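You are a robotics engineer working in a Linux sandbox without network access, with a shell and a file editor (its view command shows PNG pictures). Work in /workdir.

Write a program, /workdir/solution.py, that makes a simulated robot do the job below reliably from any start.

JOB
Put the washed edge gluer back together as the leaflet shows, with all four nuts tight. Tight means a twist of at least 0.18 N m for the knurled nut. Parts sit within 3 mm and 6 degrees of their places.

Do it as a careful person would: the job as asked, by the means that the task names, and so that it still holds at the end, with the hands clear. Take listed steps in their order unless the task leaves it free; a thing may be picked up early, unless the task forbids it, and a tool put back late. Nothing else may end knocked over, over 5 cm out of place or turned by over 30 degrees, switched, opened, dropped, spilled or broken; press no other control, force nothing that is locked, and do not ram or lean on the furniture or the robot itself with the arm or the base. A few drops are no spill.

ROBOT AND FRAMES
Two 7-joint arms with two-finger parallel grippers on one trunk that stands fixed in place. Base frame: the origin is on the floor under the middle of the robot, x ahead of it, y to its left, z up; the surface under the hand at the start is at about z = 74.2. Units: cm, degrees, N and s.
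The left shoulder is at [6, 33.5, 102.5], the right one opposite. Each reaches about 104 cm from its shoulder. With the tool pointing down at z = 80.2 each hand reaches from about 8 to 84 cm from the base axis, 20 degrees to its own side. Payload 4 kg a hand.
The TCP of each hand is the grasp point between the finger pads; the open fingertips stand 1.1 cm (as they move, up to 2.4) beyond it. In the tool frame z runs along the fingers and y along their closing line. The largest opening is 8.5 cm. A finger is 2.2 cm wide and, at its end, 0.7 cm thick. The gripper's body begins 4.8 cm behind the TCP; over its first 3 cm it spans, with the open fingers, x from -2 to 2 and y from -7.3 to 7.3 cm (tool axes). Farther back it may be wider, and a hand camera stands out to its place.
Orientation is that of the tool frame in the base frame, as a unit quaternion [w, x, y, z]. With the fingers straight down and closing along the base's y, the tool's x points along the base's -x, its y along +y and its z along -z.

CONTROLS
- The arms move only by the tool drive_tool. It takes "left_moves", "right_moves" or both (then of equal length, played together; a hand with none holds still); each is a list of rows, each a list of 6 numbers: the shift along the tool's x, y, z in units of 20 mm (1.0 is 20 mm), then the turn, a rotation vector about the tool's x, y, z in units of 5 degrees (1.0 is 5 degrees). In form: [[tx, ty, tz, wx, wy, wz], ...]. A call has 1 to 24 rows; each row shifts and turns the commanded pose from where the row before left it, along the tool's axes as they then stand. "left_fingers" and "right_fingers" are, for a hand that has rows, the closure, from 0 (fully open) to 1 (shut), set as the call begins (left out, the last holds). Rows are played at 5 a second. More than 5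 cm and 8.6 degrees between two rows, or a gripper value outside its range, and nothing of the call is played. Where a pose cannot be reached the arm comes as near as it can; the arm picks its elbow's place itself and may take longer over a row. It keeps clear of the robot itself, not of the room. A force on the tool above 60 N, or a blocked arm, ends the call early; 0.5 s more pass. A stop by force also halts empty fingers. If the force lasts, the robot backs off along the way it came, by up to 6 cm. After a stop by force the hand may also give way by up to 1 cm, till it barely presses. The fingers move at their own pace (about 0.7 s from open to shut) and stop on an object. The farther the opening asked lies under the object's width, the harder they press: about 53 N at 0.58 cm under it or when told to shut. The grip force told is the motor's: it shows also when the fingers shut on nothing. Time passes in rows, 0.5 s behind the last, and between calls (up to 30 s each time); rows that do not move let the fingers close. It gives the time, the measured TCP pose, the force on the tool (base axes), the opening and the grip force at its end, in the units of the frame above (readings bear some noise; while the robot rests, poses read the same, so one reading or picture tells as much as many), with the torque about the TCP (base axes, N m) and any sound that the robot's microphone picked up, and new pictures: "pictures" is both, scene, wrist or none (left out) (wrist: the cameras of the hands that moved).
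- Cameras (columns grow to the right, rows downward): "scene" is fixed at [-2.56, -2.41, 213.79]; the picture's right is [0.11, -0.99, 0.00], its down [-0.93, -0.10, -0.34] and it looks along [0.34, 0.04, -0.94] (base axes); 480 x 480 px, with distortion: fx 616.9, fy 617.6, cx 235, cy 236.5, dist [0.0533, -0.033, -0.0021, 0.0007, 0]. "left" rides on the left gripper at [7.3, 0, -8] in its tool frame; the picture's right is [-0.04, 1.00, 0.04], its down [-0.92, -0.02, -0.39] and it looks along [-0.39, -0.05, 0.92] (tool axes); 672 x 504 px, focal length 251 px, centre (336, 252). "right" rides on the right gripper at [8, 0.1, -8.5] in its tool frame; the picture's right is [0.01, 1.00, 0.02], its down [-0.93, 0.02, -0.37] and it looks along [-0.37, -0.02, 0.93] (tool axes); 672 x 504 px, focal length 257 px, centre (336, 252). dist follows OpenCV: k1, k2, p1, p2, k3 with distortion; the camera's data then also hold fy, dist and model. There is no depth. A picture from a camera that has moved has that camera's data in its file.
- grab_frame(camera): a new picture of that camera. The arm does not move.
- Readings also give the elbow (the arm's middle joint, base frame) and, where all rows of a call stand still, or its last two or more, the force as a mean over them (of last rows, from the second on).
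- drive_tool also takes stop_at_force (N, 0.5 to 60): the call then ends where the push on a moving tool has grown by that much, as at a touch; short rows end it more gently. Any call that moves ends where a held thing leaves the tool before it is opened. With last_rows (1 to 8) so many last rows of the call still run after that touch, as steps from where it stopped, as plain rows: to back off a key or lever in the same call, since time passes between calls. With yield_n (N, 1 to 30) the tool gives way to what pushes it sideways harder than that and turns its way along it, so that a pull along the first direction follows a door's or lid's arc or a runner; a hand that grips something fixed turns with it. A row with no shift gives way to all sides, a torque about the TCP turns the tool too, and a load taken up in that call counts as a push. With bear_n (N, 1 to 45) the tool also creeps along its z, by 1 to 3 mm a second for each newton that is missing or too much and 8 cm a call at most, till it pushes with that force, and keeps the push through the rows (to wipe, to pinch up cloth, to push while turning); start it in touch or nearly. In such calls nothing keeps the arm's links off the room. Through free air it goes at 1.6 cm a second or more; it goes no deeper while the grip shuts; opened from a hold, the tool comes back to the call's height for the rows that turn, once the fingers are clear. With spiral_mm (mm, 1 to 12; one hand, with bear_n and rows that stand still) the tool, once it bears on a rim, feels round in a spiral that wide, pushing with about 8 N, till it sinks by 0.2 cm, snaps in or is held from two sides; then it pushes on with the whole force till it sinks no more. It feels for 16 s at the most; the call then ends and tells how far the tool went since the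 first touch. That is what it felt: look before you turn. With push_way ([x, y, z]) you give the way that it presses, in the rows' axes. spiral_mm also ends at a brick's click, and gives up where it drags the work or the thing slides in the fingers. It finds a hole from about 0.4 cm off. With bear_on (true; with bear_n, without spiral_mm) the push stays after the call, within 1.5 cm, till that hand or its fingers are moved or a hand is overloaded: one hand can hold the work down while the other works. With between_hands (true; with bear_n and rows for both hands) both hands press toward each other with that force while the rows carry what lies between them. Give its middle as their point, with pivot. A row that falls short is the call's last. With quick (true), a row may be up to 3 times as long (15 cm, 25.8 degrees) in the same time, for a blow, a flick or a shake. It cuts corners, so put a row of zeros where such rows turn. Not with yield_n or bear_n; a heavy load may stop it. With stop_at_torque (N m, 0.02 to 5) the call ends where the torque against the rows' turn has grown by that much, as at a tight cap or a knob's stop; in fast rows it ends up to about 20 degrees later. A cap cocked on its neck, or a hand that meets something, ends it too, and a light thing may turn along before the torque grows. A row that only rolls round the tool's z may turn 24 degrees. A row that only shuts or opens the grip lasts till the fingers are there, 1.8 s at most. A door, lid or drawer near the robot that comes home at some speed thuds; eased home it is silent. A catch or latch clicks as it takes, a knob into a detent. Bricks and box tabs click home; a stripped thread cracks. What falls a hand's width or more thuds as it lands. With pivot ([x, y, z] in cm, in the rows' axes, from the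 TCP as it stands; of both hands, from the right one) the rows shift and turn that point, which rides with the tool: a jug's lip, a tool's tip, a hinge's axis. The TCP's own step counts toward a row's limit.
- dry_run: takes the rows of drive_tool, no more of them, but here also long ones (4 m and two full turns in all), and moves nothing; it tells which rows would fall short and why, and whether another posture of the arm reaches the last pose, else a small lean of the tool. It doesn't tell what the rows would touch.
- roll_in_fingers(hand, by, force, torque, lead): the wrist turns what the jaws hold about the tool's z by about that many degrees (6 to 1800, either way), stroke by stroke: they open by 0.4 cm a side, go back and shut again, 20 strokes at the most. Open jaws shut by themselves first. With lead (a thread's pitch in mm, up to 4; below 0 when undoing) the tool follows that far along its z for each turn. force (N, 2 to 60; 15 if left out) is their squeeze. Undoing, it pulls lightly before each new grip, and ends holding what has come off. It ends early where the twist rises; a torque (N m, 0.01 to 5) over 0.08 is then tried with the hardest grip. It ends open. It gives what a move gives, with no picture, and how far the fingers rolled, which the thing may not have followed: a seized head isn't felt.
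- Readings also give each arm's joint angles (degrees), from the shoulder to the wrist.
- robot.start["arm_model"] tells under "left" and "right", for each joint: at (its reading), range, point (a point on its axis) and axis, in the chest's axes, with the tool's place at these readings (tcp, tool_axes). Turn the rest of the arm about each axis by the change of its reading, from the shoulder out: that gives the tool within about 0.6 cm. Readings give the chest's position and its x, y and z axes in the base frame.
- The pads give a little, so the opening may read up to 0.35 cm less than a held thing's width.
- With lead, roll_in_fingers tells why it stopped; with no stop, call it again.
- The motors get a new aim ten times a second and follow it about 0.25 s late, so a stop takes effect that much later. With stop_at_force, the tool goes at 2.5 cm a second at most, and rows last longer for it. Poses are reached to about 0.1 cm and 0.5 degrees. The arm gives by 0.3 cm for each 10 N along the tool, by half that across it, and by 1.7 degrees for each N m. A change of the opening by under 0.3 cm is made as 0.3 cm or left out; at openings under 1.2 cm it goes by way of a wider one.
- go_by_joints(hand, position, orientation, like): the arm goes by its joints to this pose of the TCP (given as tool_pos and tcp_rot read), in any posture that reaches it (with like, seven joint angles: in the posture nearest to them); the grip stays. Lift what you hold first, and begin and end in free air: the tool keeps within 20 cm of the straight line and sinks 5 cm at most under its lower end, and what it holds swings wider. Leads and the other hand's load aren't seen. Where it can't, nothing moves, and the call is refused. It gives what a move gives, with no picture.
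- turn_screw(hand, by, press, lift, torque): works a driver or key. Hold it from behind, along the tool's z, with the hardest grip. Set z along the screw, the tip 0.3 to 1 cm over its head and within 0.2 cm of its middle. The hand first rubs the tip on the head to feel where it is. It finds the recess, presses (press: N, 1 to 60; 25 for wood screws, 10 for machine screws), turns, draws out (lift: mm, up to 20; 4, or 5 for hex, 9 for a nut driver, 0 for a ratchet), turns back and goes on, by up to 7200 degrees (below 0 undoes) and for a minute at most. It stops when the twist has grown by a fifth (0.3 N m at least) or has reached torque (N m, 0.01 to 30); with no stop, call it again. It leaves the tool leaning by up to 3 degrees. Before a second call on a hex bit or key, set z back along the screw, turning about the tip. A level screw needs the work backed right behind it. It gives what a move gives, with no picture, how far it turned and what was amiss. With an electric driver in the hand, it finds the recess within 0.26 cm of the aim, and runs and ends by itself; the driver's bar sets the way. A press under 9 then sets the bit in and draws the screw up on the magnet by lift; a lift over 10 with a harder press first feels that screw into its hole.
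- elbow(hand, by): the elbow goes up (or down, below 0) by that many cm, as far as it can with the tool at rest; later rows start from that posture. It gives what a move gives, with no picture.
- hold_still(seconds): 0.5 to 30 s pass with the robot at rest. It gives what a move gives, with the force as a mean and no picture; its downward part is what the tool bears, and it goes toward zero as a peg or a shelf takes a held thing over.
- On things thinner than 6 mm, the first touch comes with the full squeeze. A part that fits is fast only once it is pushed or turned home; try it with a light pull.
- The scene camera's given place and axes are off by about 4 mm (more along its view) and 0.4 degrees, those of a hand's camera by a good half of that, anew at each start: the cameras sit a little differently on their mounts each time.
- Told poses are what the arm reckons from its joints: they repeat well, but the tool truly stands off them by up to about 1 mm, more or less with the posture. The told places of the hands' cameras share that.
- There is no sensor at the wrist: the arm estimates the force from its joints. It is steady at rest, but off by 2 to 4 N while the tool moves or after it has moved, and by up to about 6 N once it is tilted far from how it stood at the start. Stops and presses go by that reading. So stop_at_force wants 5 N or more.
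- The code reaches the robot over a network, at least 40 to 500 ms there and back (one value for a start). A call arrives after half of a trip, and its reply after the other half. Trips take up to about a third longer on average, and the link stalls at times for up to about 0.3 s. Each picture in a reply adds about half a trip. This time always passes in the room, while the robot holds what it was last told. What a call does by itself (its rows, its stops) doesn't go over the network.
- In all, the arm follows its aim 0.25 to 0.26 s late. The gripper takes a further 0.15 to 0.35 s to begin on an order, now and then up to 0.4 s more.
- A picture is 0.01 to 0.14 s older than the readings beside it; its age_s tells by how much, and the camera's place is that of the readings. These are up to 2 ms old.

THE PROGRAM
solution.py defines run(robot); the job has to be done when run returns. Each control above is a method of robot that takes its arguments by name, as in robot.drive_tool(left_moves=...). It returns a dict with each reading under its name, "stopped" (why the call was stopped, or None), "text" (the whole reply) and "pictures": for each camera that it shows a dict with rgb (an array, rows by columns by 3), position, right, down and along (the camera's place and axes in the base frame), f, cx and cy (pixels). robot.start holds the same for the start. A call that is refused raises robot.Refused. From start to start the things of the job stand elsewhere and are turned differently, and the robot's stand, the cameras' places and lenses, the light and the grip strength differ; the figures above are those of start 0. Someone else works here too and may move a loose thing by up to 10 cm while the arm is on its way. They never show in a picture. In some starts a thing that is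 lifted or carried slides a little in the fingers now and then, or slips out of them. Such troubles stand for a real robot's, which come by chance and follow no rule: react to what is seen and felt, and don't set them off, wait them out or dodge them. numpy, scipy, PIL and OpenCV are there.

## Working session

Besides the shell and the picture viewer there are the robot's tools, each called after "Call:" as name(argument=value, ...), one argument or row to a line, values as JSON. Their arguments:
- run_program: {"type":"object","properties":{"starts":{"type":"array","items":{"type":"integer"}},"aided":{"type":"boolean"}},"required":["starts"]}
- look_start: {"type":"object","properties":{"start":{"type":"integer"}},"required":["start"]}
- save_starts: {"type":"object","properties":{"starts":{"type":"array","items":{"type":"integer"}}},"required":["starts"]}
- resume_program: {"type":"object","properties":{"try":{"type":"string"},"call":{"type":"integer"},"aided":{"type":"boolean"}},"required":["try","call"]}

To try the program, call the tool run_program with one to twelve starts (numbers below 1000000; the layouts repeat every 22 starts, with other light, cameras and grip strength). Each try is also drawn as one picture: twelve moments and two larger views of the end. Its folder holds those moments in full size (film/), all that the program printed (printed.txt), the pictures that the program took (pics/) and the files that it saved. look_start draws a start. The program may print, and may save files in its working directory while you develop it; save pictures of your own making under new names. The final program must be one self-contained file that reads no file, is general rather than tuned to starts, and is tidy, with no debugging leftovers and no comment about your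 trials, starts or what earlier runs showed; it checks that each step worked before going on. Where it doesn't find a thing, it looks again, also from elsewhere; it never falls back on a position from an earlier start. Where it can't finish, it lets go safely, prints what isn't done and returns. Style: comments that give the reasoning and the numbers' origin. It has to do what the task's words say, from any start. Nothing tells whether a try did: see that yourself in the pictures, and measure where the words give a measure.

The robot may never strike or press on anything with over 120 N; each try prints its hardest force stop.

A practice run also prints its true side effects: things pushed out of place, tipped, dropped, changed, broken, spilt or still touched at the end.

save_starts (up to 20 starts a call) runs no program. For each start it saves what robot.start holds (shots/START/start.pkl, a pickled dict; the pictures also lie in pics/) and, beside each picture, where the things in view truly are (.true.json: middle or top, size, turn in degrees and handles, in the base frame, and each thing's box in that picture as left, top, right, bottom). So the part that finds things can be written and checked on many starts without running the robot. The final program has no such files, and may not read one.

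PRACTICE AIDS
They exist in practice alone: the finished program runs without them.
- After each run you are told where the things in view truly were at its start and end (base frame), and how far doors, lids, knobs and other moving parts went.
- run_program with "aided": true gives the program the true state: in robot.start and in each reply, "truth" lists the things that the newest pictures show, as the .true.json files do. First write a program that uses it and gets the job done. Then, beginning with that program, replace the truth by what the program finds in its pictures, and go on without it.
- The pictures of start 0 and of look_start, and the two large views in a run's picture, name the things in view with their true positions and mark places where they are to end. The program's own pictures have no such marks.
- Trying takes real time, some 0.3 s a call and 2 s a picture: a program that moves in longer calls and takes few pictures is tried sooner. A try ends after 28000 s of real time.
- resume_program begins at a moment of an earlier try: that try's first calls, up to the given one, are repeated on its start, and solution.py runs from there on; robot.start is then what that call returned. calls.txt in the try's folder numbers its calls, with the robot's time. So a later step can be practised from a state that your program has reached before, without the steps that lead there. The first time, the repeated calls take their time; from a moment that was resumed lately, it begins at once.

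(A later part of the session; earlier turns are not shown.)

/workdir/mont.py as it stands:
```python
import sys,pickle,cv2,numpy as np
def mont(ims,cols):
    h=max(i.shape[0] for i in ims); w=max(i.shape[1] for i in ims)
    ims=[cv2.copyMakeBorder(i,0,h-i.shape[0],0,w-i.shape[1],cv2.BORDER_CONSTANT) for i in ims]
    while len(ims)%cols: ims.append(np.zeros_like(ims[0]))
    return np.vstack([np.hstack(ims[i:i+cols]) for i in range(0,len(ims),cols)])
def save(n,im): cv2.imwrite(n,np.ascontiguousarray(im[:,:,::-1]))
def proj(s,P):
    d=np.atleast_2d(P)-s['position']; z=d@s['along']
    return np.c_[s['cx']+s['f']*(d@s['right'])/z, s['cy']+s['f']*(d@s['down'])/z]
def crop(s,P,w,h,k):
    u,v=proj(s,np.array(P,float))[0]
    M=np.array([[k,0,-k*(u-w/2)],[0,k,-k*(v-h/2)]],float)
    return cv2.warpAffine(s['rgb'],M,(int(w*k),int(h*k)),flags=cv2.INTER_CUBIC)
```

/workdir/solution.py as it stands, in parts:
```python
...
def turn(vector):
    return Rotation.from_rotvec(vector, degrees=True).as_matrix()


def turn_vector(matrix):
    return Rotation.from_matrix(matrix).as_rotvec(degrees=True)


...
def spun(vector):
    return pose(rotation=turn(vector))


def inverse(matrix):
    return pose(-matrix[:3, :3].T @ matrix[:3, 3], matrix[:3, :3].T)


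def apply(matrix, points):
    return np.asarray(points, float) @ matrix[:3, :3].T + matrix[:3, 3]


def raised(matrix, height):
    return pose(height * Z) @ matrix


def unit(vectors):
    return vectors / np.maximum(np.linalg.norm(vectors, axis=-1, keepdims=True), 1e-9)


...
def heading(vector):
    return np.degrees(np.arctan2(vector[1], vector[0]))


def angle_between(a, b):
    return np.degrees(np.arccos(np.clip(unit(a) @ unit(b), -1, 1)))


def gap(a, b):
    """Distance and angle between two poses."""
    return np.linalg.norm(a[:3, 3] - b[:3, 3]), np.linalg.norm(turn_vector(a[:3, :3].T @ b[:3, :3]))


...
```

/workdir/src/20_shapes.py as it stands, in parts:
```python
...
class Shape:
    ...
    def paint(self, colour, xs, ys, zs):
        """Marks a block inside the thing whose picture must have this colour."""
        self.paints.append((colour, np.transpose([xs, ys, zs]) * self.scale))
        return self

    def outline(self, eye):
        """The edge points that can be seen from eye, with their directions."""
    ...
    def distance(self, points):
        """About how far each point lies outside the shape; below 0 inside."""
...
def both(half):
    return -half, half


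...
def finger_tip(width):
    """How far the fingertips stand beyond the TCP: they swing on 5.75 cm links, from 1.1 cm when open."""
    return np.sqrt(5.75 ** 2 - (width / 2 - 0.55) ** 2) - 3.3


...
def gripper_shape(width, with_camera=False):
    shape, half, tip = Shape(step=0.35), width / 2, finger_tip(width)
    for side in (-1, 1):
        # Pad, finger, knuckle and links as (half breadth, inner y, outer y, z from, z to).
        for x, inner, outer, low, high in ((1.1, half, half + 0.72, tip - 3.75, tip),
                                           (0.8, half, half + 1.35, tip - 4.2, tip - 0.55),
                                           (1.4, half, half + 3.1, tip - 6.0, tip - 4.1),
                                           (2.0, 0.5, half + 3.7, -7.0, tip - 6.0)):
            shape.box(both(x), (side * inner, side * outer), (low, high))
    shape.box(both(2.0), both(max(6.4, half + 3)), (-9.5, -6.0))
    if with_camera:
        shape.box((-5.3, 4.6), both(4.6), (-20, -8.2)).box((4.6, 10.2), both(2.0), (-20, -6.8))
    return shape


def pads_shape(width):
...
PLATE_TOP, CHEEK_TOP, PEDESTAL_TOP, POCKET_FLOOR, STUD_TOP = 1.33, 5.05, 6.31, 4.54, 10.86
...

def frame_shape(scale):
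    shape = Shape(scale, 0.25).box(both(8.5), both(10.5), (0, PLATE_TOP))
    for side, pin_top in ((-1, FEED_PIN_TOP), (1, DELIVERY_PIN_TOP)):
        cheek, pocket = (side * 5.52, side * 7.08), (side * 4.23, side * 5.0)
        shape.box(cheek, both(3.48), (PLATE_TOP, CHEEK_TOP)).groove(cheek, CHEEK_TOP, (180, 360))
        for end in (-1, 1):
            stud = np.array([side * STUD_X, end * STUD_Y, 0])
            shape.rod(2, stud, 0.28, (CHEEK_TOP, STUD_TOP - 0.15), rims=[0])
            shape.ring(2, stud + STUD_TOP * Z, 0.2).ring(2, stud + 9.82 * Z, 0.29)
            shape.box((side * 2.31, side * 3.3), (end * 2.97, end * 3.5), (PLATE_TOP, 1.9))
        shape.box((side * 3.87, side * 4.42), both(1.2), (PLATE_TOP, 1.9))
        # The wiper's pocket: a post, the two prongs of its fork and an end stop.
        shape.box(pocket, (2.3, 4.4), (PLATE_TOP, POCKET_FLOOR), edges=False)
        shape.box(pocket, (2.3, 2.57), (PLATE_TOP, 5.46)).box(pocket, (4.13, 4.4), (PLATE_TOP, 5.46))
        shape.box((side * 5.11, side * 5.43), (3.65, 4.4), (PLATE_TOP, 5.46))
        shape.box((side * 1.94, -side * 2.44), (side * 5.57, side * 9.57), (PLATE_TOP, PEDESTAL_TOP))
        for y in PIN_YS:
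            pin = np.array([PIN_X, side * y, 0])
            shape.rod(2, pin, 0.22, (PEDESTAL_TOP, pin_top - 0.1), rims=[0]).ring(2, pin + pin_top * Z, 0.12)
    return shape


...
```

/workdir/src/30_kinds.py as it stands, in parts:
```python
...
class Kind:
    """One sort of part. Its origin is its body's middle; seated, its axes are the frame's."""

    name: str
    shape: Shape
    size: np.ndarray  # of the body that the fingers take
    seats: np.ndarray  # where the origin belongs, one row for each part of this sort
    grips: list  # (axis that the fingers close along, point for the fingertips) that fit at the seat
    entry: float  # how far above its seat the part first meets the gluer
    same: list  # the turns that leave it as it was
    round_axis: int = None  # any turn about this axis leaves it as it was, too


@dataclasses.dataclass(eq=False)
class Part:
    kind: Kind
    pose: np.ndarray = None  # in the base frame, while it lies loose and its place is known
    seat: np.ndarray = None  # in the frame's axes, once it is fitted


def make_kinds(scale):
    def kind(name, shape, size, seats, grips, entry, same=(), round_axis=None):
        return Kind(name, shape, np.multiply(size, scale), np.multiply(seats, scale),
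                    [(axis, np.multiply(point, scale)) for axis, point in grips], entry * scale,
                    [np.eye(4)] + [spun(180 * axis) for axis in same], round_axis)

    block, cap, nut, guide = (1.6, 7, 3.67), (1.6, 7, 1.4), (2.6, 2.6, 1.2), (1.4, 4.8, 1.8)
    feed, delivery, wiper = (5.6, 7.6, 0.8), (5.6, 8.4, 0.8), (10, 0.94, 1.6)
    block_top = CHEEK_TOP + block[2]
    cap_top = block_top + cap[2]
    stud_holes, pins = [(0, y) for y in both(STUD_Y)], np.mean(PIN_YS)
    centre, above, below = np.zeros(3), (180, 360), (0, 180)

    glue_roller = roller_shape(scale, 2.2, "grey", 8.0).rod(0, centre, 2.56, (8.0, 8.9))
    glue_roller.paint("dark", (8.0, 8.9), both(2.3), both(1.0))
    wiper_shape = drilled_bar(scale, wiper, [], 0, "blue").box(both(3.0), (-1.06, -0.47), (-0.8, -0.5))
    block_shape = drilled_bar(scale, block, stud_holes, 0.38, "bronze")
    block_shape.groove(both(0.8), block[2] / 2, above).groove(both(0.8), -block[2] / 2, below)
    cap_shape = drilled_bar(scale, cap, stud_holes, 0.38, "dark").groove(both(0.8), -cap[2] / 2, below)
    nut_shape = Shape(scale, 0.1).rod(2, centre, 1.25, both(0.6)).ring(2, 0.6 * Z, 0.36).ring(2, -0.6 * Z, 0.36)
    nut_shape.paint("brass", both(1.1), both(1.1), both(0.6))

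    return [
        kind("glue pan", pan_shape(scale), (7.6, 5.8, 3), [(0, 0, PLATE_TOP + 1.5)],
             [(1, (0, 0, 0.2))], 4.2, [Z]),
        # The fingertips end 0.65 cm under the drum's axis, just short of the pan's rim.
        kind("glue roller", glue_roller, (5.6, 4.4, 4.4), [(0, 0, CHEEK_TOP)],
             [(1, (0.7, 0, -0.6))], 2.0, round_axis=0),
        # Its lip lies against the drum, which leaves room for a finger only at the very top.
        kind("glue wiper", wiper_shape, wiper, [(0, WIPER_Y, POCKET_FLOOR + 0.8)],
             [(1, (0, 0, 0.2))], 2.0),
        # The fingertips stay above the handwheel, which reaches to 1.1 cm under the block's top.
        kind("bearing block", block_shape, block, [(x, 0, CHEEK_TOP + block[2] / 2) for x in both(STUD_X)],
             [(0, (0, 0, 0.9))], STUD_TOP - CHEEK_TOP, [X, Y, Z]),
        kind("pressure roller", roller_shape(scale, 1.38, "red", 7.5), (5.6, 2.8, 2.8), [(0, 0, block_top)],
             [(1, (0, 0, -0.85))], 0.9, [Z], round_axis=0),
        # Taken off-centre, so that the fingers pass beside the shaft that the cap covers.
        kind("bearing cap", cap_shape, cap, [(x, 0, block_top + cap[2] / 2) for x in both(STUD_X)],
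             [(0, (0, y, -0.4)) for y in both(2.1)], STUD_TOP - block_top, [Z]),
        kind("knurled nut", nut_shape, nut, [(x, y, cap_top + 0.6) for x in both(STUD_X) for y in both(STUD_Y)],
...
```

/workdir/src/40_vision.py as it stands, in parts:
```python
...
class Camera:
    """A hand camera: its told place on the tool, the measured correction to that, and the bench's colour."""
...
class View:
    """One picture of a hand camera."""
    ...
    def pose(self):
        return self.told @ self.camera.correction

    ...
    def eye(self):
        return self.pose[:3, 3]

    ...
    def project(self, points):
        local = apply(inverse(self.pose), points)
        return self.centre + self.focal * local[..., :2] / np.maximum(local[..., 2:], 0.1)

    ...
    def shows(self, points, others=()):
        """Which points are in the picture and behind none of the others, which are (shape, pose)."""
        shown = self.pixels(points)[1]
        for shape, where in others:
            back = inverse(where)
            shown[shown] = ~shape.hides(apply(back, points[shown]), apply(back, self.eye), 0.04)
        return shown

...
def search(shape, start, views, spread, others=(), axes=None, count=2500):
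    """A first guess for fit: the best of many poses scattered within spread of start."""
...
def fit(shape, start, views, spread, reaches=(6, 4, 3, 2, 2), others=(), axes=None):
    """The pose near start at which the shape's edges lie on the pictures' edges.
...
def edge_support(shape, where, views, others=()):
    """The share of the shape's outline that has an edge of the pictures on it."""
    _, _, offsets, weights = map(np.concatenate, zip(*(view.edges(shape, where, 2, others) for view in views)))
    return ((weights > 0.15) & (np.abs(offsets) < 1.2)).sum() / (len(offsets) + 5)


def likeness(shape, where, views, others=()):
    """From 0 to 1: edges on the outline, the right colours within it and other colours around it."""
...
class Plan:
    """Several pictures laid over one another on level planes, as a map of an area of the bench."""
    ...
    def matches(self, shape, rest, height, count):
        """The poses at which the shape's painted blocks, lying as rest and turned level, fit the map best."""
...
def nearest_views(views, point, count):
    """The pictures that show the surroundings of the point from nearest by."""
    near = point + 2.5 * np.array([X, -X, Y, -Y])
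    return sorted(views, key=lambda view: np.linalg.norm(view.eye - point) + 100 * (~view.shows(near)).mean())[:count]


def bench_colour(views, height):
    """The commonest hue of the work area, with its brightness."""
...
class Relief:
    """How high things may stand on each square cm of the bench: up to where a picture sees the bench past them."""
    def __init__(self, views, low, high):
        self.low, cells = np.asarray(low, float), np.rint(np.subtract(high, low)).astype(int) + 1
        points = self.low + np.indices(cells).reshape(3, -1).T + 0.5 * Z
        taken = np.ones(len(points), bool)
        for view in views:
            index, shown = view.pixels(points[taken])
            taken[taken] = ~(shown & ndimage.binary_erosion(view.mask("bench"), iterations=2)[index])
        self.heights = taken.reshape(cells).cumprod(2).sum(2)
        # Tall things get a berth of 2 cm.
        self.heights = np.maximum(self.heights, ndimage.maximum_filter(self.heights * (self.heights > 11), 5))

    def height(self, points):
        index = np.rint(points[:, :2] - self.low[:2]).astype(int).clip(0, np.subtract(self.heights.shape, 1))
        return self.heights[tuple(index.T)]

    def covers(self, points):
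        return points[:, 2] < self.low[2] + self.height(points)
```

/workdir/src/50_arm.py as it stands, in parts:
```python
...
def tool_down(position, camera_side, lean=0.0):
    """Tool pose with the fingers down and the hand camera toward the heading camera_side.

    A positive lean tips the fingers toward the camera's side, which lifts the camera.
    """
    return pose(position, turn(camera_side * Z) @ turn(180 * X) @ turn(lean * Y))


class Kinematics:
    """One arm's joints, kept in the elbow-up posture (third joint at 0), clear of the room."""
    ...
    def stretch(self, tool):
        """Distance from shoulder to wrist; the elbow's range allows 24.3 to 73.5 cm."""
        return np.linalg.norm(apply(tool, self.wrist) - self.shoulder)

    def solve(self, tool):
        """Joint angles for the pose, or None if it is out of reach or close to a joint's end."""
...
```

View /workdir/v/c.png

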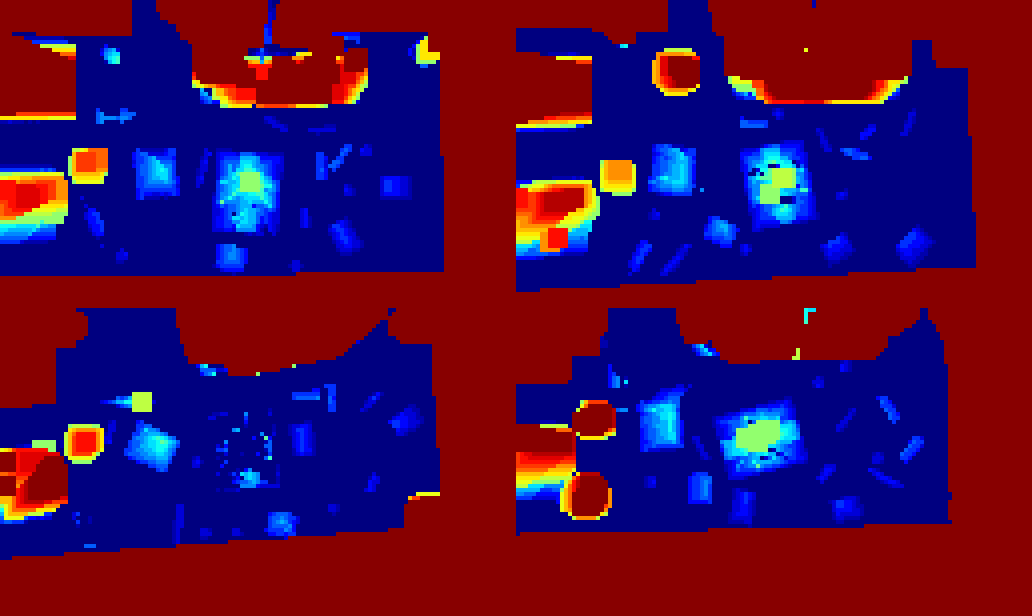

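```bash
cd /workdir && python - <<'E'
p='src/40_vision.py'; s=open(p).read()
s=s.replace('''        self.heights = taken.reshape(cells).cumprod(2).sum(2)
        # Tall things get a berth of 2 cm.
        self.heights = np.maximum(self.heights, ndimage.maximum_filter(self.heights * (self.heights > 11), 5))

    def height(self, points):
        index = np.rint(points[:, :2] - self.low[:2]).astype(int).clip(0, np.subtract(self.heights.shape, 1))
        return self.heights[tuple(index.T)]

    def covers(self, points):
        return points[:, 2] < self.low[2] + self.height(points)
''','''        heights = taken.reshape(cells).cumprod(2).sum(2)
        self.bare = heights == 0
        # Before the bench's near edge there is only the robot, which keeps clear of itself.
        top = cv2.fillConvexPoly(np.zeros(cells[:2], np.uint8), cv2.convexHull(np.argwhere(self.bare.T)), 1)
        heights[(top.cumsum(0) <= 1) & top.any(0)] = 0
        # Tall things get a berth of 2 cm.
        self.heights = np.maximum(heights, ndimage.maximum_filter(heights * (heights > 11), 5))

    def covers(self, points):
        index = np.rint(points[:, :2] - self.low[:2]).astype(int).clip(0, np.subtract(self.heights.shape, 1))
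        return points[:, 2] < self.low[2] + self.heights[tuple(index.T)]

    def bare_spots(self, radius):
        """Points of the bench, 3 cm apart, with nothing within radius."""
        room = ndimage.distance_transform_edt(self.bare)[::3, ::3]
        return [self.low + [3 * i, 3 * j, 0] for i, j in np.argwhere(room > radius)]
''')
open(p,'w').write(s)
E
cat >> src/50_arm.py <<'E'
class Trouble(Exception):
    """A step went wrong; a fresh look and another try may mend it."""


OPEN = 8.53
# Paces in cm a row. A stop takes 0.25 s and the arm presses with 33 N for each cm that it is held
# back, so FAST is for free air only, and at CREEP a touch overshoots by no more than 6 N.
FAST, SLOW, FEEL, CREEP = 3.5, 0.9, 0.5, 0.15
TOUCH = 7  # N; the force reading wanders by up to 4 N in motion


class Arm:
    def __init__(self, robot, hand):
        self.robot, self.hand, self.reading = robot, hand, robot.start
        self.side = 1 if hand == "left" else -1
        chest = pose(robot.start["chest position"], np.transpose(robot.start["chest axes"]))
        self.joints = Kinematics(robot.start["arm_model"][hand], chest)
        self.camera = Camera(robot.start["pictures"][hand], self.tool)

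    @property
    def tool(self):
        quaternion = np.roll(self.reading[f"{self.hand}_tcp_rot"], -1)
        return pose(self.reading[f"{self.hand}_tool_pos"], Rotation.from_quat(quaternion).as_matrix())

    @property
    def width(self):
        return self.reading[f"{self.hand}_width"]

    def look(self):
        return View(self.robot.grab_frame(camera=self.hand)["pictures"][self.hand], self.camera, self.width)

    def drive(self, rows, **options):
        self.reading = self.robot.drive_tool(**{f"{self.hand}_moves": np.asarray(rows).tolist()}, **options)
        return not self.reading["stopped"]

    def set_fingers(self, width):
        # The fingers may take 0.75 s to begin and 0.7 s to get there.
        self.drive(np.zeros((5, 6)), **{f"{self.hand}_fingers": float(np.clip(1 - width / OPEN, 0, 1))})

    def move(self, *legs, **options):
        """Goes in straight lines; each leg is (pose, pace). Tells whether nothing stopped it."""
        way = [self.tool]
        for goal, pace in legs:
            start, (distance, angle) = way[-1], gap(way[-1], goal)
            step, count = inverse(start) @ goal, int(max(distance / pace, angle / 6)) + 1
            way += [start @ pose(share * step[:3, 3], turn(share * turn_vector(step[:3, :3])))
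                    for share in np.arange(1, count + 1) / count]
        steps = [inverse(a) @ b for a, b in zip(way, way[1:])]
        rows = [np.r_[step[:3, 3] / 2, turn_vector(step[:3, :3]) / 5] for step in steps]
        return all(self.drive(rows[first:first + 24], **options) for first in range(0, len(rows), 24))

    def nearest(self, tool):
        """The pose, drawn level toward the shoulder as far as the reach demands."""
        inward = unit((self.joints.shoulder - tool[:3, 3]) * (X + Y))
        for back in range(30):
            if self.joints.solve(pose(back * inward) @ tool) is not None:
                return pose(back * inward) @ tool
        raise Trouble(f"a pose is out of the {self.hand} arm's reach")

    def swing(self, tool):
        """Goes by the joints, which also restores the elbow-up posture."""
        tool = self.nearest(tool)
        self.reading = self.robot.go_by_joints(
            hand=self.hand, position=tool[:3, 3].tolist(), like=self.joints.solve(tool).tolist(),
            orientation=np.roll(Rotation.from_matrix(tool[:3, :3]).as_quat(), 1).tolist())
        return not self.reading["stopped"]

    def rise(self, height):
        return self.tool[2, 3] > height - 1 or self.move((self.nearest(raised(self.tool, height - self.tool[2, 3])), FAST))

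    def travel(self, goal, height):
        """Up to the height, across, and down to the goal."""
        rise = max(height - goal[2, 3], 0)
        if not (self.rise(height) and self.swing(raised(goal, rise))):
            return False
        near = pose(min(3, rise) * unit((self.tool - goal)[:3, 3])) @ goal
        return rise == 0 or self.move((near, FAST), (goal, SLOW))


E
cat > src/60_world.py <<'E'
# ----------------------------------------------------------------------------------------------
# What is known of the bench
# ----------------------------------------------------------------------------------------------
AREA = (16, -62), (90, 62)  # all of the bench that the arms reach
SURE = 0.66  # likeness: parts score 0.7 to 1, look-alikes seldom more than 0.6


class World:
    def __init__(self):
        self.frame, self.scale, self.relief = None, 0.96, None
        self.kinds, self.parts = [], []

    @property
    def bench(self):
        return 74.2 if self.frame is None else self.frame[2, 3]

    def place_of(self, part):
        return part.pose if part.seat is None else self.frame @ part.seat

    def things(self, but=None):
        """(shape, pose) of the frame and of each part whose place is known."""
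        known = [part for part in self.parts if part is not but and self.place_of(part) is not None]
        return [(frame_shape(self.scale), self.frame)] + [(part.kind.shape, self.place_of(part)) for part in known]

    def find_frame(self, views):
        shape, found = frame_shape(self.scale), []
        for guess in Plan(views, (22, -35), (85, 35)).matches(shape, np.eye(4), self.bench, 2):
            near = nearest_views(views, guess[:3, 3], 5)
            guess = search(shape, guess, near, [2, 2, 0.5, 0, 0, 8])
            # From above the plate looks much the same every way round; the edges decide.
            for yaw in range(0, 360, 90):
                where = fit(shape, guess @ spun(yaw * Z), near, [2, 2, 2, 0, 0, 5], (8, 6, 4, 3, 2))
                found.append((edge_support(shape, where, near, self.fitted(where)), where))
        if not found:
            raise Trouble("the gluer's frame is not in sight")
        self.frame = max(found, key=lambda entry: entry[0])[1]

    def fitted(self, frame):
        return [(part.kind.shape, frame @ part.seat) for part in self.parts if part.seat is not None]

    def find_parts(self, views):
        """Gives each loose part the pose at which it is seen, or None."""
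        loose, plan, found = [part for part in self.parts if part.seat is None], Plan(views, *AREA), []
        for part in loose:
            part.pose = None
        for kind in {part.kind.name: part.kind for part in loose}.values():
            for guess in plan.matches(kind.shape, np.eye(4), self.bench + kind.size[2] / 2 + 0.5 * kind.rolls,
                                      len(kind.seats) + 5):
                found.append((*self.recognise(kind, guess, nearest_views(views, guess[:3, 3], 4), self.things()), kind))
        # The best matches come first, and no two parts can be in one place.
        for score, where, kind in sorted(found, key=lambda entry: -entry[0]):
            part = next((part for part in loose if part.kind is kind and part.pose is None), None)
            inside = any(other.kind.contains(other.pose, where[:3, 3]) for other in loose if other.pose is not None)
            if part and score > SURE and not inside:
                part.pose = where
                log("found", kind.name, round(score, 2), where)

    @staticmethod
    def recognise(kind, guess, views, others):
        """The likeness and pose of a part that lies within 1.2 cm of the guess, any way round."""
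        found = []
        for yaw in (0, 180):
            start = guess @ spun(yaw * Z)
            # A roller may lie on its rest or lean on it; all else lies flat.
            spread = [1.2, 1.2, 1.2, 0, 12, 25] if kind.rolls else [1.2, 1.2, 0, 0, 0, 90]
            start = search(kind.shape, start, views, kind.free(spread), others, start)
            where = fit(kind.shape, start, views, kind.free([1, 1, 0.5, 0, 5 * kind.rolls, 6]), (4, 3, 2, 2), others, start)
            found.append((likeness(kind.shape, where, views, others), where))
        return max(found, key=lambda entry: entry[0])


E
cat > src/70_plan.py <<'E'
# ----------------------------------------------------------------------------------------------
# Choosing the arm and the grip
# ----------------------------------------------------------------------------------------------
LOOK_RISE = 8  # from this far over its grip the hand camera sees a whole part, past the fingertips
HOVER = 3  # a held part is measured this far above where it would first meet the gluer
TAKE_GAP, RELEASE_GAP = 1.4, 0.7  # how much wider than the part the fingers open


@dataclasses.dataclass
class Transfer:
    """One way to take a part and put it somewhere."""

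    cost: float
    arm: Arm
    hold: np.ndarray  # the tool's pose in the part's axes
    width: float
    start: np.ndarray
    goal: np.ndarray


def pose_cost(world, arm, tool, width, rise, obstacles):
    """How awkward a tool pose is: one for each degree of lean, much more for coming near anything."""
    lean = angle_between(tool[:3, 2], -Z)
    # Farther across than 20 cm the other arm is parked.
    if lean > 50 or arm.side * tool[1, 3] < -20 or arm.joints.stretch(raised(tool, rise)) > 72.7:
        return np.inf
    joints = arm.joints.solve(tool)
    if joints is None or arm.joints.solve(raised(tool, rise)) is None:
        return np.inf
    hand = gripper_shape(round(min(width, OPEN), 1), True)
    points = apply(tool, hand.points)
    cost = lean + 0.2 * world.relief.covers(points).sum() + (joints[6] / 100) ** 2
    cost += 2 * max(arm.joints.stretch(raised(tool, rise)) - 68, 0) + 0.3 * max(-arm.side * tool[1, 3], 0)
    for shape, where in obstacles:
        if np.linalg.norm((where - tool)[:2, 3]) < 25:
            clear = min(shape.distance(apply(inverse(where), points)).min(),
                        hand.distance(apply(inverse(tool) @ where, shape.points)).min())
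            cost += 300 * max(0.1 - clear, 0) + 10 * max(0.6 - clear, 0)
    return cost


def best_transfer(world, arms, part, goals, holds, rise):
    """The least awkward way to bring the part to one of the goals, or None."""
    kind, obstacles, best = part.kind, world.things(but=part), None

    def cheapest(arm, places, hold, width, height):
        return min(((pose_cost(world, arm, way @ hold, width, height, obstacles), way)
                    for place in places for way in kind.ways(place)), key=lambda entry: entry[0])

    for arm, (hold, width) in itertools.product(arms, holds):
        taking, start = cheapest(arm, [part.pose], hold, width + TAKE_GAP, LOOK_RISE)
        if taking < (best.cost if best else np.inf):
            putting, goal = cheapest(arm, goals, hold, width + RELEASE_GAP, rise)
            if taking + putting < (best.cost if best else np.inf):
                best = Transfer(taking + putting, arm, hold, width, start, goal)
    return best


E
python - <<'E'
p='/workdir/src/30_kinds.py'; s=open(p).read()
s=s.replace('''    round_axis: int = None  # any turn about this axis leaves it as it was, too
''','''    round_axis: int = None  # any turn about this axis leaves it as it was, too

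    @property
    def rolls(self):
        return self.round_axis == 0

    @property
    def screws(self):
        return self.round_axis == 2

    def free(self, spread):
        """The spread of a fit in the part's own axes, without the turn that cannot be seen."""
        return [0 if index - 3 == self.round_axis else value for index, value in enumerate(spread)]

    def contains(self, where, point):
        return (np.abs(apply(inverse(where), point)) < self.size / 2 + 0.3).all()

    def ways(self, where):
        """All poses in which the part takes up the same space as in this one."""
        spins = [0 * Z] if self.round_axis is None else np.outer(range(0, 360, 15), np.eye(3)[self.round_axis])
        return [where @ same @ spun(spin) for same in self.same for spin in spins]

    def holds(self, leans):
        """(tool pose in the part's axes, width) for each grip, camera side and lean."""
        holds = []
        for (axis, point), side, lean in itertools.product(self.grips, (0, 180), leans):
            # The 2.2 cm wide fingertip's lower corner stays at the grip's depth.
            tip = tool_down(point + 1.1 * abs(np.sin(np.radians(lean))) * Z, side + 90 * (1 - axis), lean)
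            holds.append((tip @ pose(-finger_tip(self.size[axis]) * Z), self.size[axis]))
        return holds
''')
s=s.replace('''        # Its lip lies against the drum, which leaves room for a finger only at the very top.
''','''        # Its lip lies against the drum, which leaves room for a finger only beyond the drum's ends.
''').replace("[(1, (0, 0, 0.2))], 2.0),\n        # The fingertips stay","[(1, (x, 0, 0.2)) for x in both(4.0)], 2.0),\n        # The fingertips stay")
open(p,'w').write(s)
p='/workdir/src/20_shapes.py'; s=open(p).read()
s=s.replace('def frame_shape(scale):','@functools.lru_cache(2)\ndef frame_shape(scale):').replace('''0.12)
    return shape
''','''0.12)
    return shape.paint("green", both(8.5), both(10.5), (1, PLATE_TOP))
''')
open(p,'w').write(s)
E
cat > src/80_job.py <<'E'
# ----------------------------------------------------------------------------------------------
# The job
# ----------------------------------------------------------------------------------------------
class Job:
    def __init__(self, robot):
        self.robot, self.world = robot, World()
        self.arms = [Arm(robot, "left"), Arm(robot, "right")]
        self.surveys = 0

    @property
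    def high(self):
        """Height for travel: a part that hangs 5 cm under the TCP still clears a bottle."""
        return self.world.bench + 27

    def park(self, arm):
        rest = tool_down((30, 40 * arm.side, self.high + 2), 0)
        if gap(arm.tool, rest)[0] > 5:
            arm.travel(rest, self.high)

    def go(self, arm, tool):
        self.park(self.arms[arm is self.arms[0]])
        return arm.travel(tool, self.high)

    def survey(self):
        """Pictures of the whole bench, each time from somewhat other places; finds all things anew."""
        world, views = self.world, []
        shift = 3 * np.sin(2.0 * self.surveys)
        self.surveys += 1
        for arm in self.arms[::-1]:
            for x, y, lean in ((48, 38, 0), (64, 36, 10), (63, 12, 10), (47, 12, 0), (31, 12, 0), (31, 39, 0)):
                self.go(arm, tool_down((x + shift, arm.side * (y - abs(shift)), self.high + 2), 0, lean))
                views.append(arm.look())
            if arm.camera.bench is None:
                arm.camera.bench = bench_colour(views[-6:], world.bench)
        world.find_frame(views)
        if not world.kinds:
            views += self.calibrate(views)
        world.relief = Relief(views, (*AREA[0], world.bench), (*AREA[1], world.bench + 22))
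        world.find_parts(views)

    def frame_views(self, arm):
        """Three close pictures of the gluer from different sides."""
        centre, views = self.world.frame[:3, 3], []
        for side, lean in ((110, -10), (0, 10), (-110, -10)):
            side += heading(centre - arm.joints.shoulder)
            tool = arm.nearest(tool_down(centre + 19 * Z - turn(side * Z) @ (2 * X), side, lean))
            if views:
                arm.swing(tool)
            else:
                self.go(arm, tool)
            views.append(arm.look())
        return views

    def calibrate(self, views):
        world, close, found = self.world, [], []
        for arm in self.arms:
            close += self.frame_views(arm)
            own = [view for view in views + close if view.camera is arm.camera]
            found.append(calibrate(arm.camera, own, world.frame, world.scale))
        world.frame, world.scale = found[0][0], np.mean([scale for _, scale in found])
        world.frame[:3, 3] = np.mean([frame[:3, 3] for frame, _ in found], axis=0)
        world.kinds = make_kinds(world.scale)
        world.parts = [Part(kind) for kind in world.kinds for _ in kind.seats]
        log("frame", world.frame, [round(s, 4) for _, s in found])
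        return close

    def take(self, part, transfer):
        """Looks at the part from close by, grips it and lifts it."""
        arm, kind, others = transfer.arm, part.kind, self.world.things(but=part)
        arm.set_fingers(transfer.width + TAKE_GAP)
        if not self.go(arm, raised(transfer.start @ transfer.hold, LOOK_RISE)):
            raise Trouble(f"the way to the {kind.name} is blocked")
        view = arm.look()
        where = fit(kind.shape, transfer.start, [view], [1, 1, 0, 0, 0, 0 if kind.screws else 5], others=others)
        log("take", kind.name, arm.hand, "moved", gap(where, transfer.start), "like", likeness(kind.shape, where, [view], others), show=(kind.shape, where, view))
        part.pose = None
        if likeness(kind.shape, where, [view], others) < SURE:
            raise Trouble(f"the {kind.name} is no longer where it was")
        grip = where @ transfer.hold
        arm.move((raised(grip, kind.size[2] + 1), SLOW))
        arm.move((raised(grip, kind.size[2] + 0.6), FEEL), (grip, FEEL), stop_at_force=TOUCH)
        log(" down", (arm.tool - grip)[:3, 3], arm.reading["stopped"])
        if gap(arm.tool, grip)[0] > 0.3:
            raise Trouble(f"the fingers did not get round the {kind.name}")
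        arm.set_fingers(transfer.width - 1)
        log(" width", arm.width, transfer.width, arm.reading[f"{arm.hand}_gripper_force"])
        if abs(arm.width - transfer.width + 0.1) > 0.4:
            raise Trouble(f"the fingers missed the {kind.name}")
        transfer.hold = inverse(where) @ arm.tool
        arm.move((raised(arm.tool, 1.5), FEEL), (raised(arm.tool, LOOK_RISE), 2 * SLOW))

    def measure(self, part, transfer):
        """Measures how the part sits in the fingers; gives the frame's pose from the same picture."""
        arm, kind, world = transfer.arm, part.kind, self.world
        view = arm.look()
        held, pads = arm.tool @ inverse(transfer.hold), arm.tool @ pose(1.5 * Z)
        # The flat pads leave the part free only to slide between them and to turn about their normal.
        new = search(kind.shape, held, [view], [0.8, 0, 0.8, 0, 12, 0], axes=pads)
        new = fit(kind.shape, new, [view], [0.5, 0.1, 0.5, 0, 8, 0], axes=pads)
        log(" held", (inverse(pads) @ new @ inverse(held) @ pads)[:3, 3], gap(new, held)[1], "like", likeness(kind.shape, new, [view]), arm.width, show=(kind.shape, new, view))
        if likeness(kind.shape, new, [view]) < 0.4 or arm.width < transfer.width - 0.6:
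            raise Trouble(f"the {kind.name} has slipped")
        transfer.hold = inverse(new) @ arm.tool
        others = world.fitted(world.frame) + [(kind.shape, new)]
        frame = fit(frame_shape(world.scale), world.frame, [view], [1, 1, 0.3, 0, 0, 3], (8, 6, 4, 3, 2, 2), others)
        log(" frame", (frame - world.frame)[:3, 3], gap(frame, world.frame)[1], edge_support(frame_shape(world.scale), frame, [view], others), show=(frame_shape(world.scale), frame, view, others))
        return frame

    def seat(self, part, transfer):
        """Lowers the held part into its seat and lets go."""
        arm, kind, world = transfer.arm, part.kind, self.world
        seat = inverse(world.frame) @ transfer.goal
        if not self.go(arm, raised(transfer.goal @ transfer.hold, kind.entry + HOVER)):
            raise Trouble(f"the {kind.name} did not get to the gluer: {arm.reading['stopped']}")
        for _ in range(3):
            home = self.measure(part, transfer) @ seat @ transfer.hold
            arm.move((raised(home, kind.entry + HOVER - 0.5), SLOW), (raised(home, kind.entry + 0.7), FEEL))
            arm.move((raised(home, kind.entry + 0.3), FEEL), (raised(home, kind.entry - 0.3), CREEP),
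                     (raised(home, 0.3), FEEL), (raised(home, -0.15), CREEP), stop_at_force=TOUCH)
            log(" seated", (arm.tool - home)[:3, 3], arm.reading["stopped"], arm.reading[f"{arm.hand}_wrist_force"])
            if kind.screws or (arm.tool - home)[2, 3] < 0.3:
                break
            arm.move((raised(arm.tool, kind.entry + HOVER - (arm.tool - home)[2, 3]), FEEL))
        else:
            raise Trouble(f"the {kind.name} does not go into its seat")
        if kind.screws:
            for _ in range(3):
                arm.reading = self.robot.roll_in_fingers(hand=arm.hand, by=1800, force=15, torque=0.25, lead=1.0)
                log(" roll", (arm.tool - home)[:3, 3], arm.reading["stopped"], arm.reading["text"][-600:], list(arm.reading))
                if arm.reading["stopped"]:
                    break
        arm.set_fingers(transfer.width + RELEASE_GAP)
        arm.move((raised(arm.tool, 1.5), FEEL), (arm.nearest(raised(arm.tool, LOOK_RISE)), 2 * SLOW))
        part.seat = seat
        view = arm.look()
        frame = fit(frame_shape(world.scale), world.frame, [view], [1, 1, 0.3, 0, 0, 3], (8, 6, 4, 3, 2, 2), world.fitted(world.frame))
        others = world.things(but=part)
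        where = fit(kind.shape, frame @ seat, [view], kind.free([0.5, 0.5, 0.5, 5, 5, 5]), others=others, axes=frame @ seat)
        log(" check", (inverse(frame) @ where - seat)[:3, 3], gap(where, frame @ seat)[1], likeness(kind.shape, where, [view], others), show=(kind.shape, where, view, others))

    def assemble(self):
        world = self.world
        if not world.kinds:
            self.survey()
        for part in world.parts:
            kind = part.kind
            if part.seat is not None:
                continue
            checkpoint(self)
            if part.pose is None:
                self.survey()
            taken = [other.seat[:3, 3] for other in world.parts if other.kind is kind and other.seat is not None]
            goals = [world.frame @ pose(seat) for seat in kind.seats if all(np.linalg.norm(seat - t) > 1 for t in taken)]
            holds = kind.holds([0] if kind.screws else [0, -12, 12, -24, 24])
            transfer = best_transfer(world, self.arms, part, goals, holds, kind.entry + HOVER)
            log("plan", kind.name, transfer.cost, transfer.arm.hand, transfer.hold)
            self.take(part, transfer)
            self.seat(part, transfer)
        for arm in self.arms:
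            self.park(arm)


E
cat > src/90_run.py <<'E'
def run(robot):
    Job(robot).assemble()
E
cat > devtail.py <<'E'


# ---------------------------------------------------------------- development only
import pickle, time, os, base64, zlib, traceback
_D = dict(n=0, calls=0, t=0.0, t0=time.time(), shots=[], robot=None)
def _f(x):
    if isinstance(x, np.ndarray) and x.shape == (4, 4):
        return '<%s yaw %.1f tilt %.1f>' % (_f(x[:3, 3]), heading(x[:3, 0]), angle_between(x[:3, 2], Z))
    if isinstance(x, (np.ndarray, tuple, list)): return '[' + ' '.join(_f(v) for v in x) + ']'
    if isinstance(x, (float, np.floating)): return '%.2f' % x
    return str(x)
def log(*a, show=None):
    tag = ''
    if show:
        sh, T, v = show[:3]; others = show[3] if len(show) > 3 else ()
        _D['n'] += 1; tag = ' #%d' % _D['n']
        try:
            P, _ = sh.outline(apply(inverse(T), v.eye)); W = apply(T, P); uv = v.project(W); ok = v.shows(W, others)
            lo = np.maximum(uv.min(0) - 25, 0); hi = np.minimum(uv.max(0) + 25, v.size); k = min(600 / (hi - lo)[0], 450 / (hi - lo)[1])
            im = cv2.warpAffine(v.rgb, np.array([[k, 0, -k * lo[0]], [0, k, -k * lo[1]]]), (600, 450), flags=cv2.INTER_CUBIC)
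            for p in (uv[ok] - lo) * k: cv2.circle(im, (int(p[0] * 16), int(p[1] * 16)), 12, (255, 0, 255), -1, cv2.LINE_AA, 4)
            cv2.putText(im, tag + str(a[0]), (0, 18), 0, .6, (255, 255, 0))
            cv2.imwrite('o%03d.jpg' % _D['n'], im[:, :, ::-1])
            _D['shots'].append((_D['n'], a[0], T, v.index))
        except Exception as e: tag += repr(e)
    with open('log.txt', 'a') as f: f.write('c%d %.0fs ' % (_D['calls'], _D['t']) + ' '.join(_f(x) for x in a) + tag + '\n')
class Spy:
    def __init__(s, r): s.r = r; s.start = r.start; s.Refused = r.Refused
    def __getattr__(s, n):
        def call(**k):
            _D['calls'] += 1; out = getattr(s.r, n)(**k); _D['t'] = out.get('time_s', _D['t']); _D['truth'] = out.get('truth') or _D.get('truth')
            snd = [l for l in out['text'].splitlines() if 'sound' in l or 'heard' in l]
            if out.get('stopped') or snd: log('   !', n, out.get('stopped'), *snd)
            return out
        return call
_look = Arm.look
def _look2(self):
    v = _look(self); v.index = _D['calls']
    with open('views.pkl', 'ab') as f: pickle.dump(dict(index=v.index, hand=self.hand, told=v.told, width=v.width, f=v.focal, c=v.centre + .5, truth=_D.get('truth')), f)
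    return v
Arm.look = _look2
def state(job):
    w = job.world
    return dict(frame=w.frame, scale=w.scale, relief=w.relief and w.relief.__dict__, parts=[{k: v for k, v in p.__dict__.items() if k != 'kind'} for p in w.parts],
                cams=[a.camera.__dict__ for a in job.arms], joints=[a.joints.__dict__ for a in job.arms], calls=_D['calls'],
                readings=[{k: v for k, v in a.reading.items() if k.startswith(a.hand)} for a in job.arms])
def checkpoint(job):
    pickle.dump(state(job), open('state_%d.pkl' % _D['calls'], 'wb')); log('--- checkpoint, real %.0f s' % (time.time() - _D['t0']))
_init = Job.__init__
def _init2(self, robot):
    _D['job'] = self
    if not RESUME: return _init(self, robot)
    st = pickle.loads(zlib.decompress(base64.b64decode(RESUME)))
    def arm_init(a, robot, hand):
        i = hand == 'right'; a.robot, a.hand, a.reading, a.side = robot, hand, st['readings'][i], 1 - 2 * i
        a.joints = Kinematics.__new__(Kinematics); a.joints.__dict__ = st['joints'][i]
        a.camera = Camera.__new__(Camera); a.camera.__dict__ = st['cams'][i]
    Arm.__init__ = arm_init; _init(self, robot); w = self.world; _D['calls'] = st['calls']
    w.frame, w.scale = st['frame'], st['scale']; w.relief = Relief.__new__(Relief); w.relief.__dict__ = st['relief']
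    w.kinds = make_kinds(w.scale); w.parts = [Part(k) for k in w.kinds for _ in k.seats]
    for p, d in zip(w.parts, st['parts']): p.__dict__.update(d)
Job.__init__ = _init2
_run = run
def run(robot):
    try: _run(Spy(robot))
    except Exception: log(traceback.format_exc()); print(traceback.format_exc()[-700:])
    pickle.dump((_D['shots'], state(_D['job'])), open('end.pkl', 'wb')); log('end, real %.0f s' % (time.time() - _D['t0']))
E
cat > build.py <<'E'
"""build.py [state.pkl] : development build of solution.py"""
import glob,sys,base64,zlib
s=''.join(open(f).read() for f in sorted(glob.glob('/workdir/src/*.py')))+open('/workdir/devtail.py').read()
r=base64.b64encode(zlib.compress(open(sys.argv[1],'rb').read())).decode() if len(sys.argv)>1 and sys.argv[1]!='-' else ''
s+='RESUME = %r\n'%r
if len(sys.argv)>2: s+=open(sys.argv[2]).read()
open('/workdir/solution.py','w').write(s); compile(s,'solution.py','exec')
E
python build.py
```

```text
(no output)
```

Call:
run_program(
  starts=[0],
  aided=true,
)

```text
start 0: the program ran to its end; ended at 314 s after 118 calls; force stops 0; side effects: none; picture: runs/009_start0/film.png
truly, at the start (base frame, cm): gluer frame middle [44.3, 2.7, 79.5], turned -94.0 degrees; glue pan middle [28.1, 6.7, 75.7], turned 82.0 degrees; glue roller middle [63.3, 32.2, 76.5], turned 91.0 degrees; pressure roller middle [36.9, 40.6, 75.6], turned 22.0 degrees; bearing block middle [53.2, -20.8, 76.0], turned -126.0 degrees; bearing cap middle [61.5, -4.8, 74.9], turned -31.0 degrees; bearing block middle [50.7, -15.7, 76.0], turned 92.0 degrees; bearing cap middle [60.0, -16.2, 74.9], turned -178.0 degrees; glue wiper middle [50.3, 14.0, 75.0], turned 165.0 degrees; feed table middle [45.8, -34.7, 74.6],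 turned -178.0 degrees; delivery table middle [33.1, -21.8, 74.6], turned 120.0 degrees; side guide middle [38.0, -11.8, 75.1], turned 94.0 degrees; knurled nut middle [54.8, -27.1, 74.8], turned 93.0 degrees; knurled nut middle [25.8, -9.5, 74.8], turned 59.0 degrees; knurled nut middle [28.6, 34.0, 74.8], turned -7.0 degrees; knurled nut middle [44.8, -22.7, 74.8], turned -150.0 degrees
truly, at the end (base frame, cm): gluer frame middle [44.3, 2.7, 79.5], turned -94.0 degrees; glue pan middle [44.3, 2.6, 77.0], turned 86.0 degrees; glue roller middle [44.2, 2.0, 79.1], turned -94.0 degrees; pressure roller middle [36.9, 40.6, 75.6], turned 22.0 degrees; bearing block middle [53.2, -20.8, 76.0], turned -126.0 degrees; bearing cap middle [61.5, -4.8, 74.9], turned -31.0 degrees; bearing block middle [50.7, -15.6, 76.0], turned 92.0 degrees; bearing cap middle [60.0, -16.2, 74.9], turned -178.0 degrees; glue wiper middle [47.2, 2.4, 79.4], turned -94.0 degrees; feed table middle [45.8, -34.7, 74.6], turned -178.0 degrees; delivery table middle [33.1, -21.8, 74.6], turned 120.0 degrees; side guide middle [38.0, -11.8, 75.1], turned 94.0 degrees; knurled nut middle [54.8, -27.1, 74.8], turned 93.0 degrees; knurled nut middle [25.8, -9.5, 74.8], turned 59.0 degrees; knurled nut middle [28.6, 34.0, 74.8], turned -7.0 degrees; knurled nut middle [44.8, -22.7, 74.8], turned -150.0 degrees
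Traceback (most recent call last):
  File "solution.py", line 1193, in run
    try: _run(Spy(robot))
         ~~~~^^^^^^^^^^^^
  File "solution.py", line 1128, in run
    Job(robot).assemble()
    ~~~~~~~~~~~~~~~~~~~^^
  File "solution.py", line 1122, in assemble
    self.seat(part, transfer)
    ~~~~~~~~~^^^^^^^^^^^^^^^^
  File "solution.py", line 1080, in seat
    home = self.measure(part, transfer) @ seat @ transfer.hold
           ~~~~~~~~~~~~^^^^^^^^^^^^^^^^
  File "solution.py", line 1066, in measure
    raise Trouble(f"the {kind.name} has slipped")
<run_path>.Trouble: the bearing block has slipped
```

```bash
cd /workdir && cat runs/009_start0/log.txt | cut -c1-220 | head -70; wc -l solution.py src/*
```

```text
c41 100s frame <[44.22 2.67 74.28] yaw -94.4 tilt 0.1> [0.96 0.96]
c41 100s found glue wiper 0.99 <[50.19 13.78 74.98] yaw 165.5 tilt 0.0>
c41 100s found side guide 0.98 <[37.97 -11.74 75.16] yaw 94.5 tilt 0.0>
c41 100s found feed table 0.97 <[45.81 -34.69 74.56] yaw -178.0 tilt 0.0>
c41 100s found delivery table 0.97 <[33.10 -21.83 74.59] yaw 119.7 tilt 0.0>
c41 100s found glue pan 0.96 <[28.07 6.75 75.67] yaw 82.1 tilt 0.0>
c41 100s found bearing cap 0.95 <[61.57 -4.81 74.68] yaw 149.0 tilt 0.0>
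c41 100s found knurled nut 0.93 <[44.82 -22.66 74.75] yaw 6.0 tilt 0.0>
c41 100s found bearing cap 0.93 <[60.03 -16.18 74.86] yaw 1.9 tilt 0.0>
c41 100s found knurled nut 0.91 <[54.82 -27.08 74.77] yaw -114.0 tilt 0.0>
c41 100s found bearing block 0.91 <[50.71 -15.68 75.94] yaw 91.6 tilt 0.0>
c41 100s found knurled nut 0.90 <[25.81 -9.53 74.81] yaw 72.0 tilt 0.0>
c41 100s found knurled nut 0.87 <[28.56 33.95 74.83] yaw -162.0 tilt 0.0>
c41 100s found bearing block 0.87 <[53.22 -20.80 75.94] yaw 54.4 tilt 0.0>
c41 100s found pressure roller 0.84 <[36.94 40.70 75.61] yaw -156.0 tilt 2.6>
c41 100s found glue roller 0.73 <[63.24 31.50 76.61] yaw 90.6 tilt 0.2>
c41 100s --- checkpoint, real 102 s
c41 100s plan glue pan 113.08 left <[0.00 0.00 2.19] yaw 0.0 tilt 180.0>
c47 141s take glue pan left moved [0.02 0.02] like 0.98 #1
c49 146s  down [-0.03 0.04 -0.01] None
c50 148s  width 5.60 5.58 49.00
c55 157s  held [-0.10 0.04 0.04] 0.40 like 0.86 5.60 #2
c55 157s  frame [0.01 0.00 -0.02] 0.02 0.61 #3
c57 163s  seated [0.04 0.04 -0.00] None [-2.30 1.70 5.10]
c60 168s  check [-0.01 0.02 -0.06] 0.85 0.97 #4
c60 168s --- checkpoint, real 154 s
c60 168s plan glue roller 91.02 left <[0.67 0.00 1.66] yaw 0.0 tilt 180.0>
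c65 184s take glue roller left moved [0.07 0.18] like 0.73 #5
c67 190s  down [0.05 0.05 0.07] None
c68 192s  width 4.25 4.23 47.30
c73 207s  held [0.01 -0.05 0.27] 1.88 like 0.56 4.25 #6
c73 207s  frame [-0.00 0.01 -0.01] 0.04 0.65 #7
c75 212s  seated [0.09 -0.04 -0.04] None [0.70 -0.20 -2.80]
c78 217s  check [0.04 0.01 -0.04] 0.86 0.74 #8
c78 217s --- checkpoint, real 202 s
c78 217s plan glue wiper 107.85 left <[-3.85 -0.00 2.64] yaw 180.0 tilt 180.0>
c83 228s take glue wiper left moved [0.08 0.13] like 0.98 #9
c85 233s  down [-0.03 0.00 -0.01] None
c86 235s  width 0.95 0.90 53.00
c91 249s  held [0.24 -0.08 -0.71] 5.64 like 0.74 0.95 #10
c91 249s  frame [-0.04 -0.04 -0.01] 0.04 0.72 #11
c93 254s    ! drive_tool stopped in row 9 (left hand): the force on the tool changed by as much as was asked; the commanded pose now lies on the row's line, as far along as the tool got
c93 254s  seated [0.00 -0.10 1.03] stopped in row 9 (left hand): the force on the tool changed by as much as was asked; the commanded pose now lies on the row's line, as far along as the tool got [0.00 -1.00 1.10]
c95 256s  held [-0.28 0.00 0.58] 2.67 like 0.83 0.95 #12
c95 256s  frame [0.00 -0.06 0.01] 0.02 0.71 #13
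c97 261s    ! drive_tool stopped in row 9 (left hand): the force on the tool changed by as much as was asked; the commanded pose now lies on the row's line, as far along as the tool got
c97 261s  seated [-0.02 0.00 0.91] stopped in row 9 (left hand): the force on the tool changed by as much as was asked; the commanded pose now lies on the row's line, as far along as the tool got [-0.70 -0.70 0.60]
c99 264s  held [-0.13 -0.00 0.20] 1.14 like 0.83 0.95 #14
c99 264s  frame [-0.01 -0.04 -0.00] 0.03 0.71 #15
c101 269s  seated [-0.03 -0.12 -0.04] None [-2.00 -1.60 1.30]
c104 273s  check [-0.55 0.00 0.98] 5.15 0.96 #16
c104 273s --- checkpoint, real 260 s
c104 273s plan bearing block 69.63 right <[-0.00 0.99 3.55] yaw 90.0 tilt 156.0>
c110 296s take bearing block right moved [0.08 0.11] like 0.98 #17
c112 301s  down [0.00 0.01 0.01] None
c113 304s  width 1.52 1.54 47.80
c114 305s    ! drive_tool stopped in row 5 (right hand): the held thing left the tool; the commanded pose is now the measured one
c118 313s  held [0.63 0.00 0.56] 7.91 like 0.00 0.60 #18
c118 313s Traceback (most recent call last):
  File "solution.py", line 1193, in run
    try: _run(Spy(robot))
         ~~~~^^^^^^^^^^^^
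  File "solution.py", line 1128, in run
    Job(robot).assemble()
    ~~~~~~~~~~~~~~~~~~~^^
  File "solution.py", line 1122, in assemble
    self.seat(part, transfer)
    ~~~~~~~~~^^^^^^^^^^^^^^^^
  File "solution.py", line 1080, in seat
    home = self.measure(part, transfer) @ seat @ transfer.hold
  1196 solution.py
    66 src/10_geom.py
   200 src/20_shapes.py
   105 src/30_kinds.py
   328 src/40_vision.py
   136 src/50_arm.py
    71 src/60_world.py
    58 src/70_plan.py
   162 src/80_job.py
     2 src/90_run.py
  2324 total
```

```bash
cd /workdir && cat > ov.py <<'E'
"""ov.py RUN n n n : montage of overlay pictures"""
import sys,cv2,glob
from mont import mont
ims=[cv2.imread(f'runs/{sys.argv[1]}/o%03d.jpg'%int(n)) if n[0]!='c' else cv2.imread(sorted(glob.glob(f'runs/{sys.argv[1]}/pics/%03d_*.png'%int(n[1:])))[0]) for n in sys.argv[2:]]
cv2.imwrite('v/c.png',mont(ims,min(len(ims),3 if len(ims)!=4 else 2)))
E
python ov.py 009_start0 6 10 12 16 8 17; ls runs/009_start0/pics | head -50 | tr '\n' ' '; sed -n 47,58p runs/009_start0/calls.txt | cut -c1-200
```

```text
000_left.json 000_left.png 000_right.json 000_right.png 000_scene.json 000_scene.png 005_right.json 005_right.png 007_right.json 007_right.png 009_right.json 009_right.png 012_right.json 012_right.png 014_right.json 014_right.png 017_right.json 017_right.png 019_left.json 019_left.png 022_left.json 022_left.png 024_left.json 024_left.png 027_left.json 027_left.png 029_left.json 029_left.png 032_left.json 032_left.png 036_left.json 036_left.png 039_left.json 039_left.png 042_left.json 042_left.png 049_right.json 049_right.png 052_right.json 052_right.png 055_right.json 055_right.png 063_left.json 063_left.png 073_left.json 073_left.png 079_left.json 079_left.png 086_left.json 086_left.png 47 141.6 s grab_frame
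48 143.6 s drive_tool
49 146.1 s drive_tool
50 148.4 s drive_tool
51 150.9 s drive_tool
52 152.8 s drive_tool
53 154.9 s go_by_joints
54 157.3 s drive_tool
55 157.5 s grab_frame
56 159.6 s drive_tool
57 163.4 s drive_tool
58 166.0 s drive_tool
```

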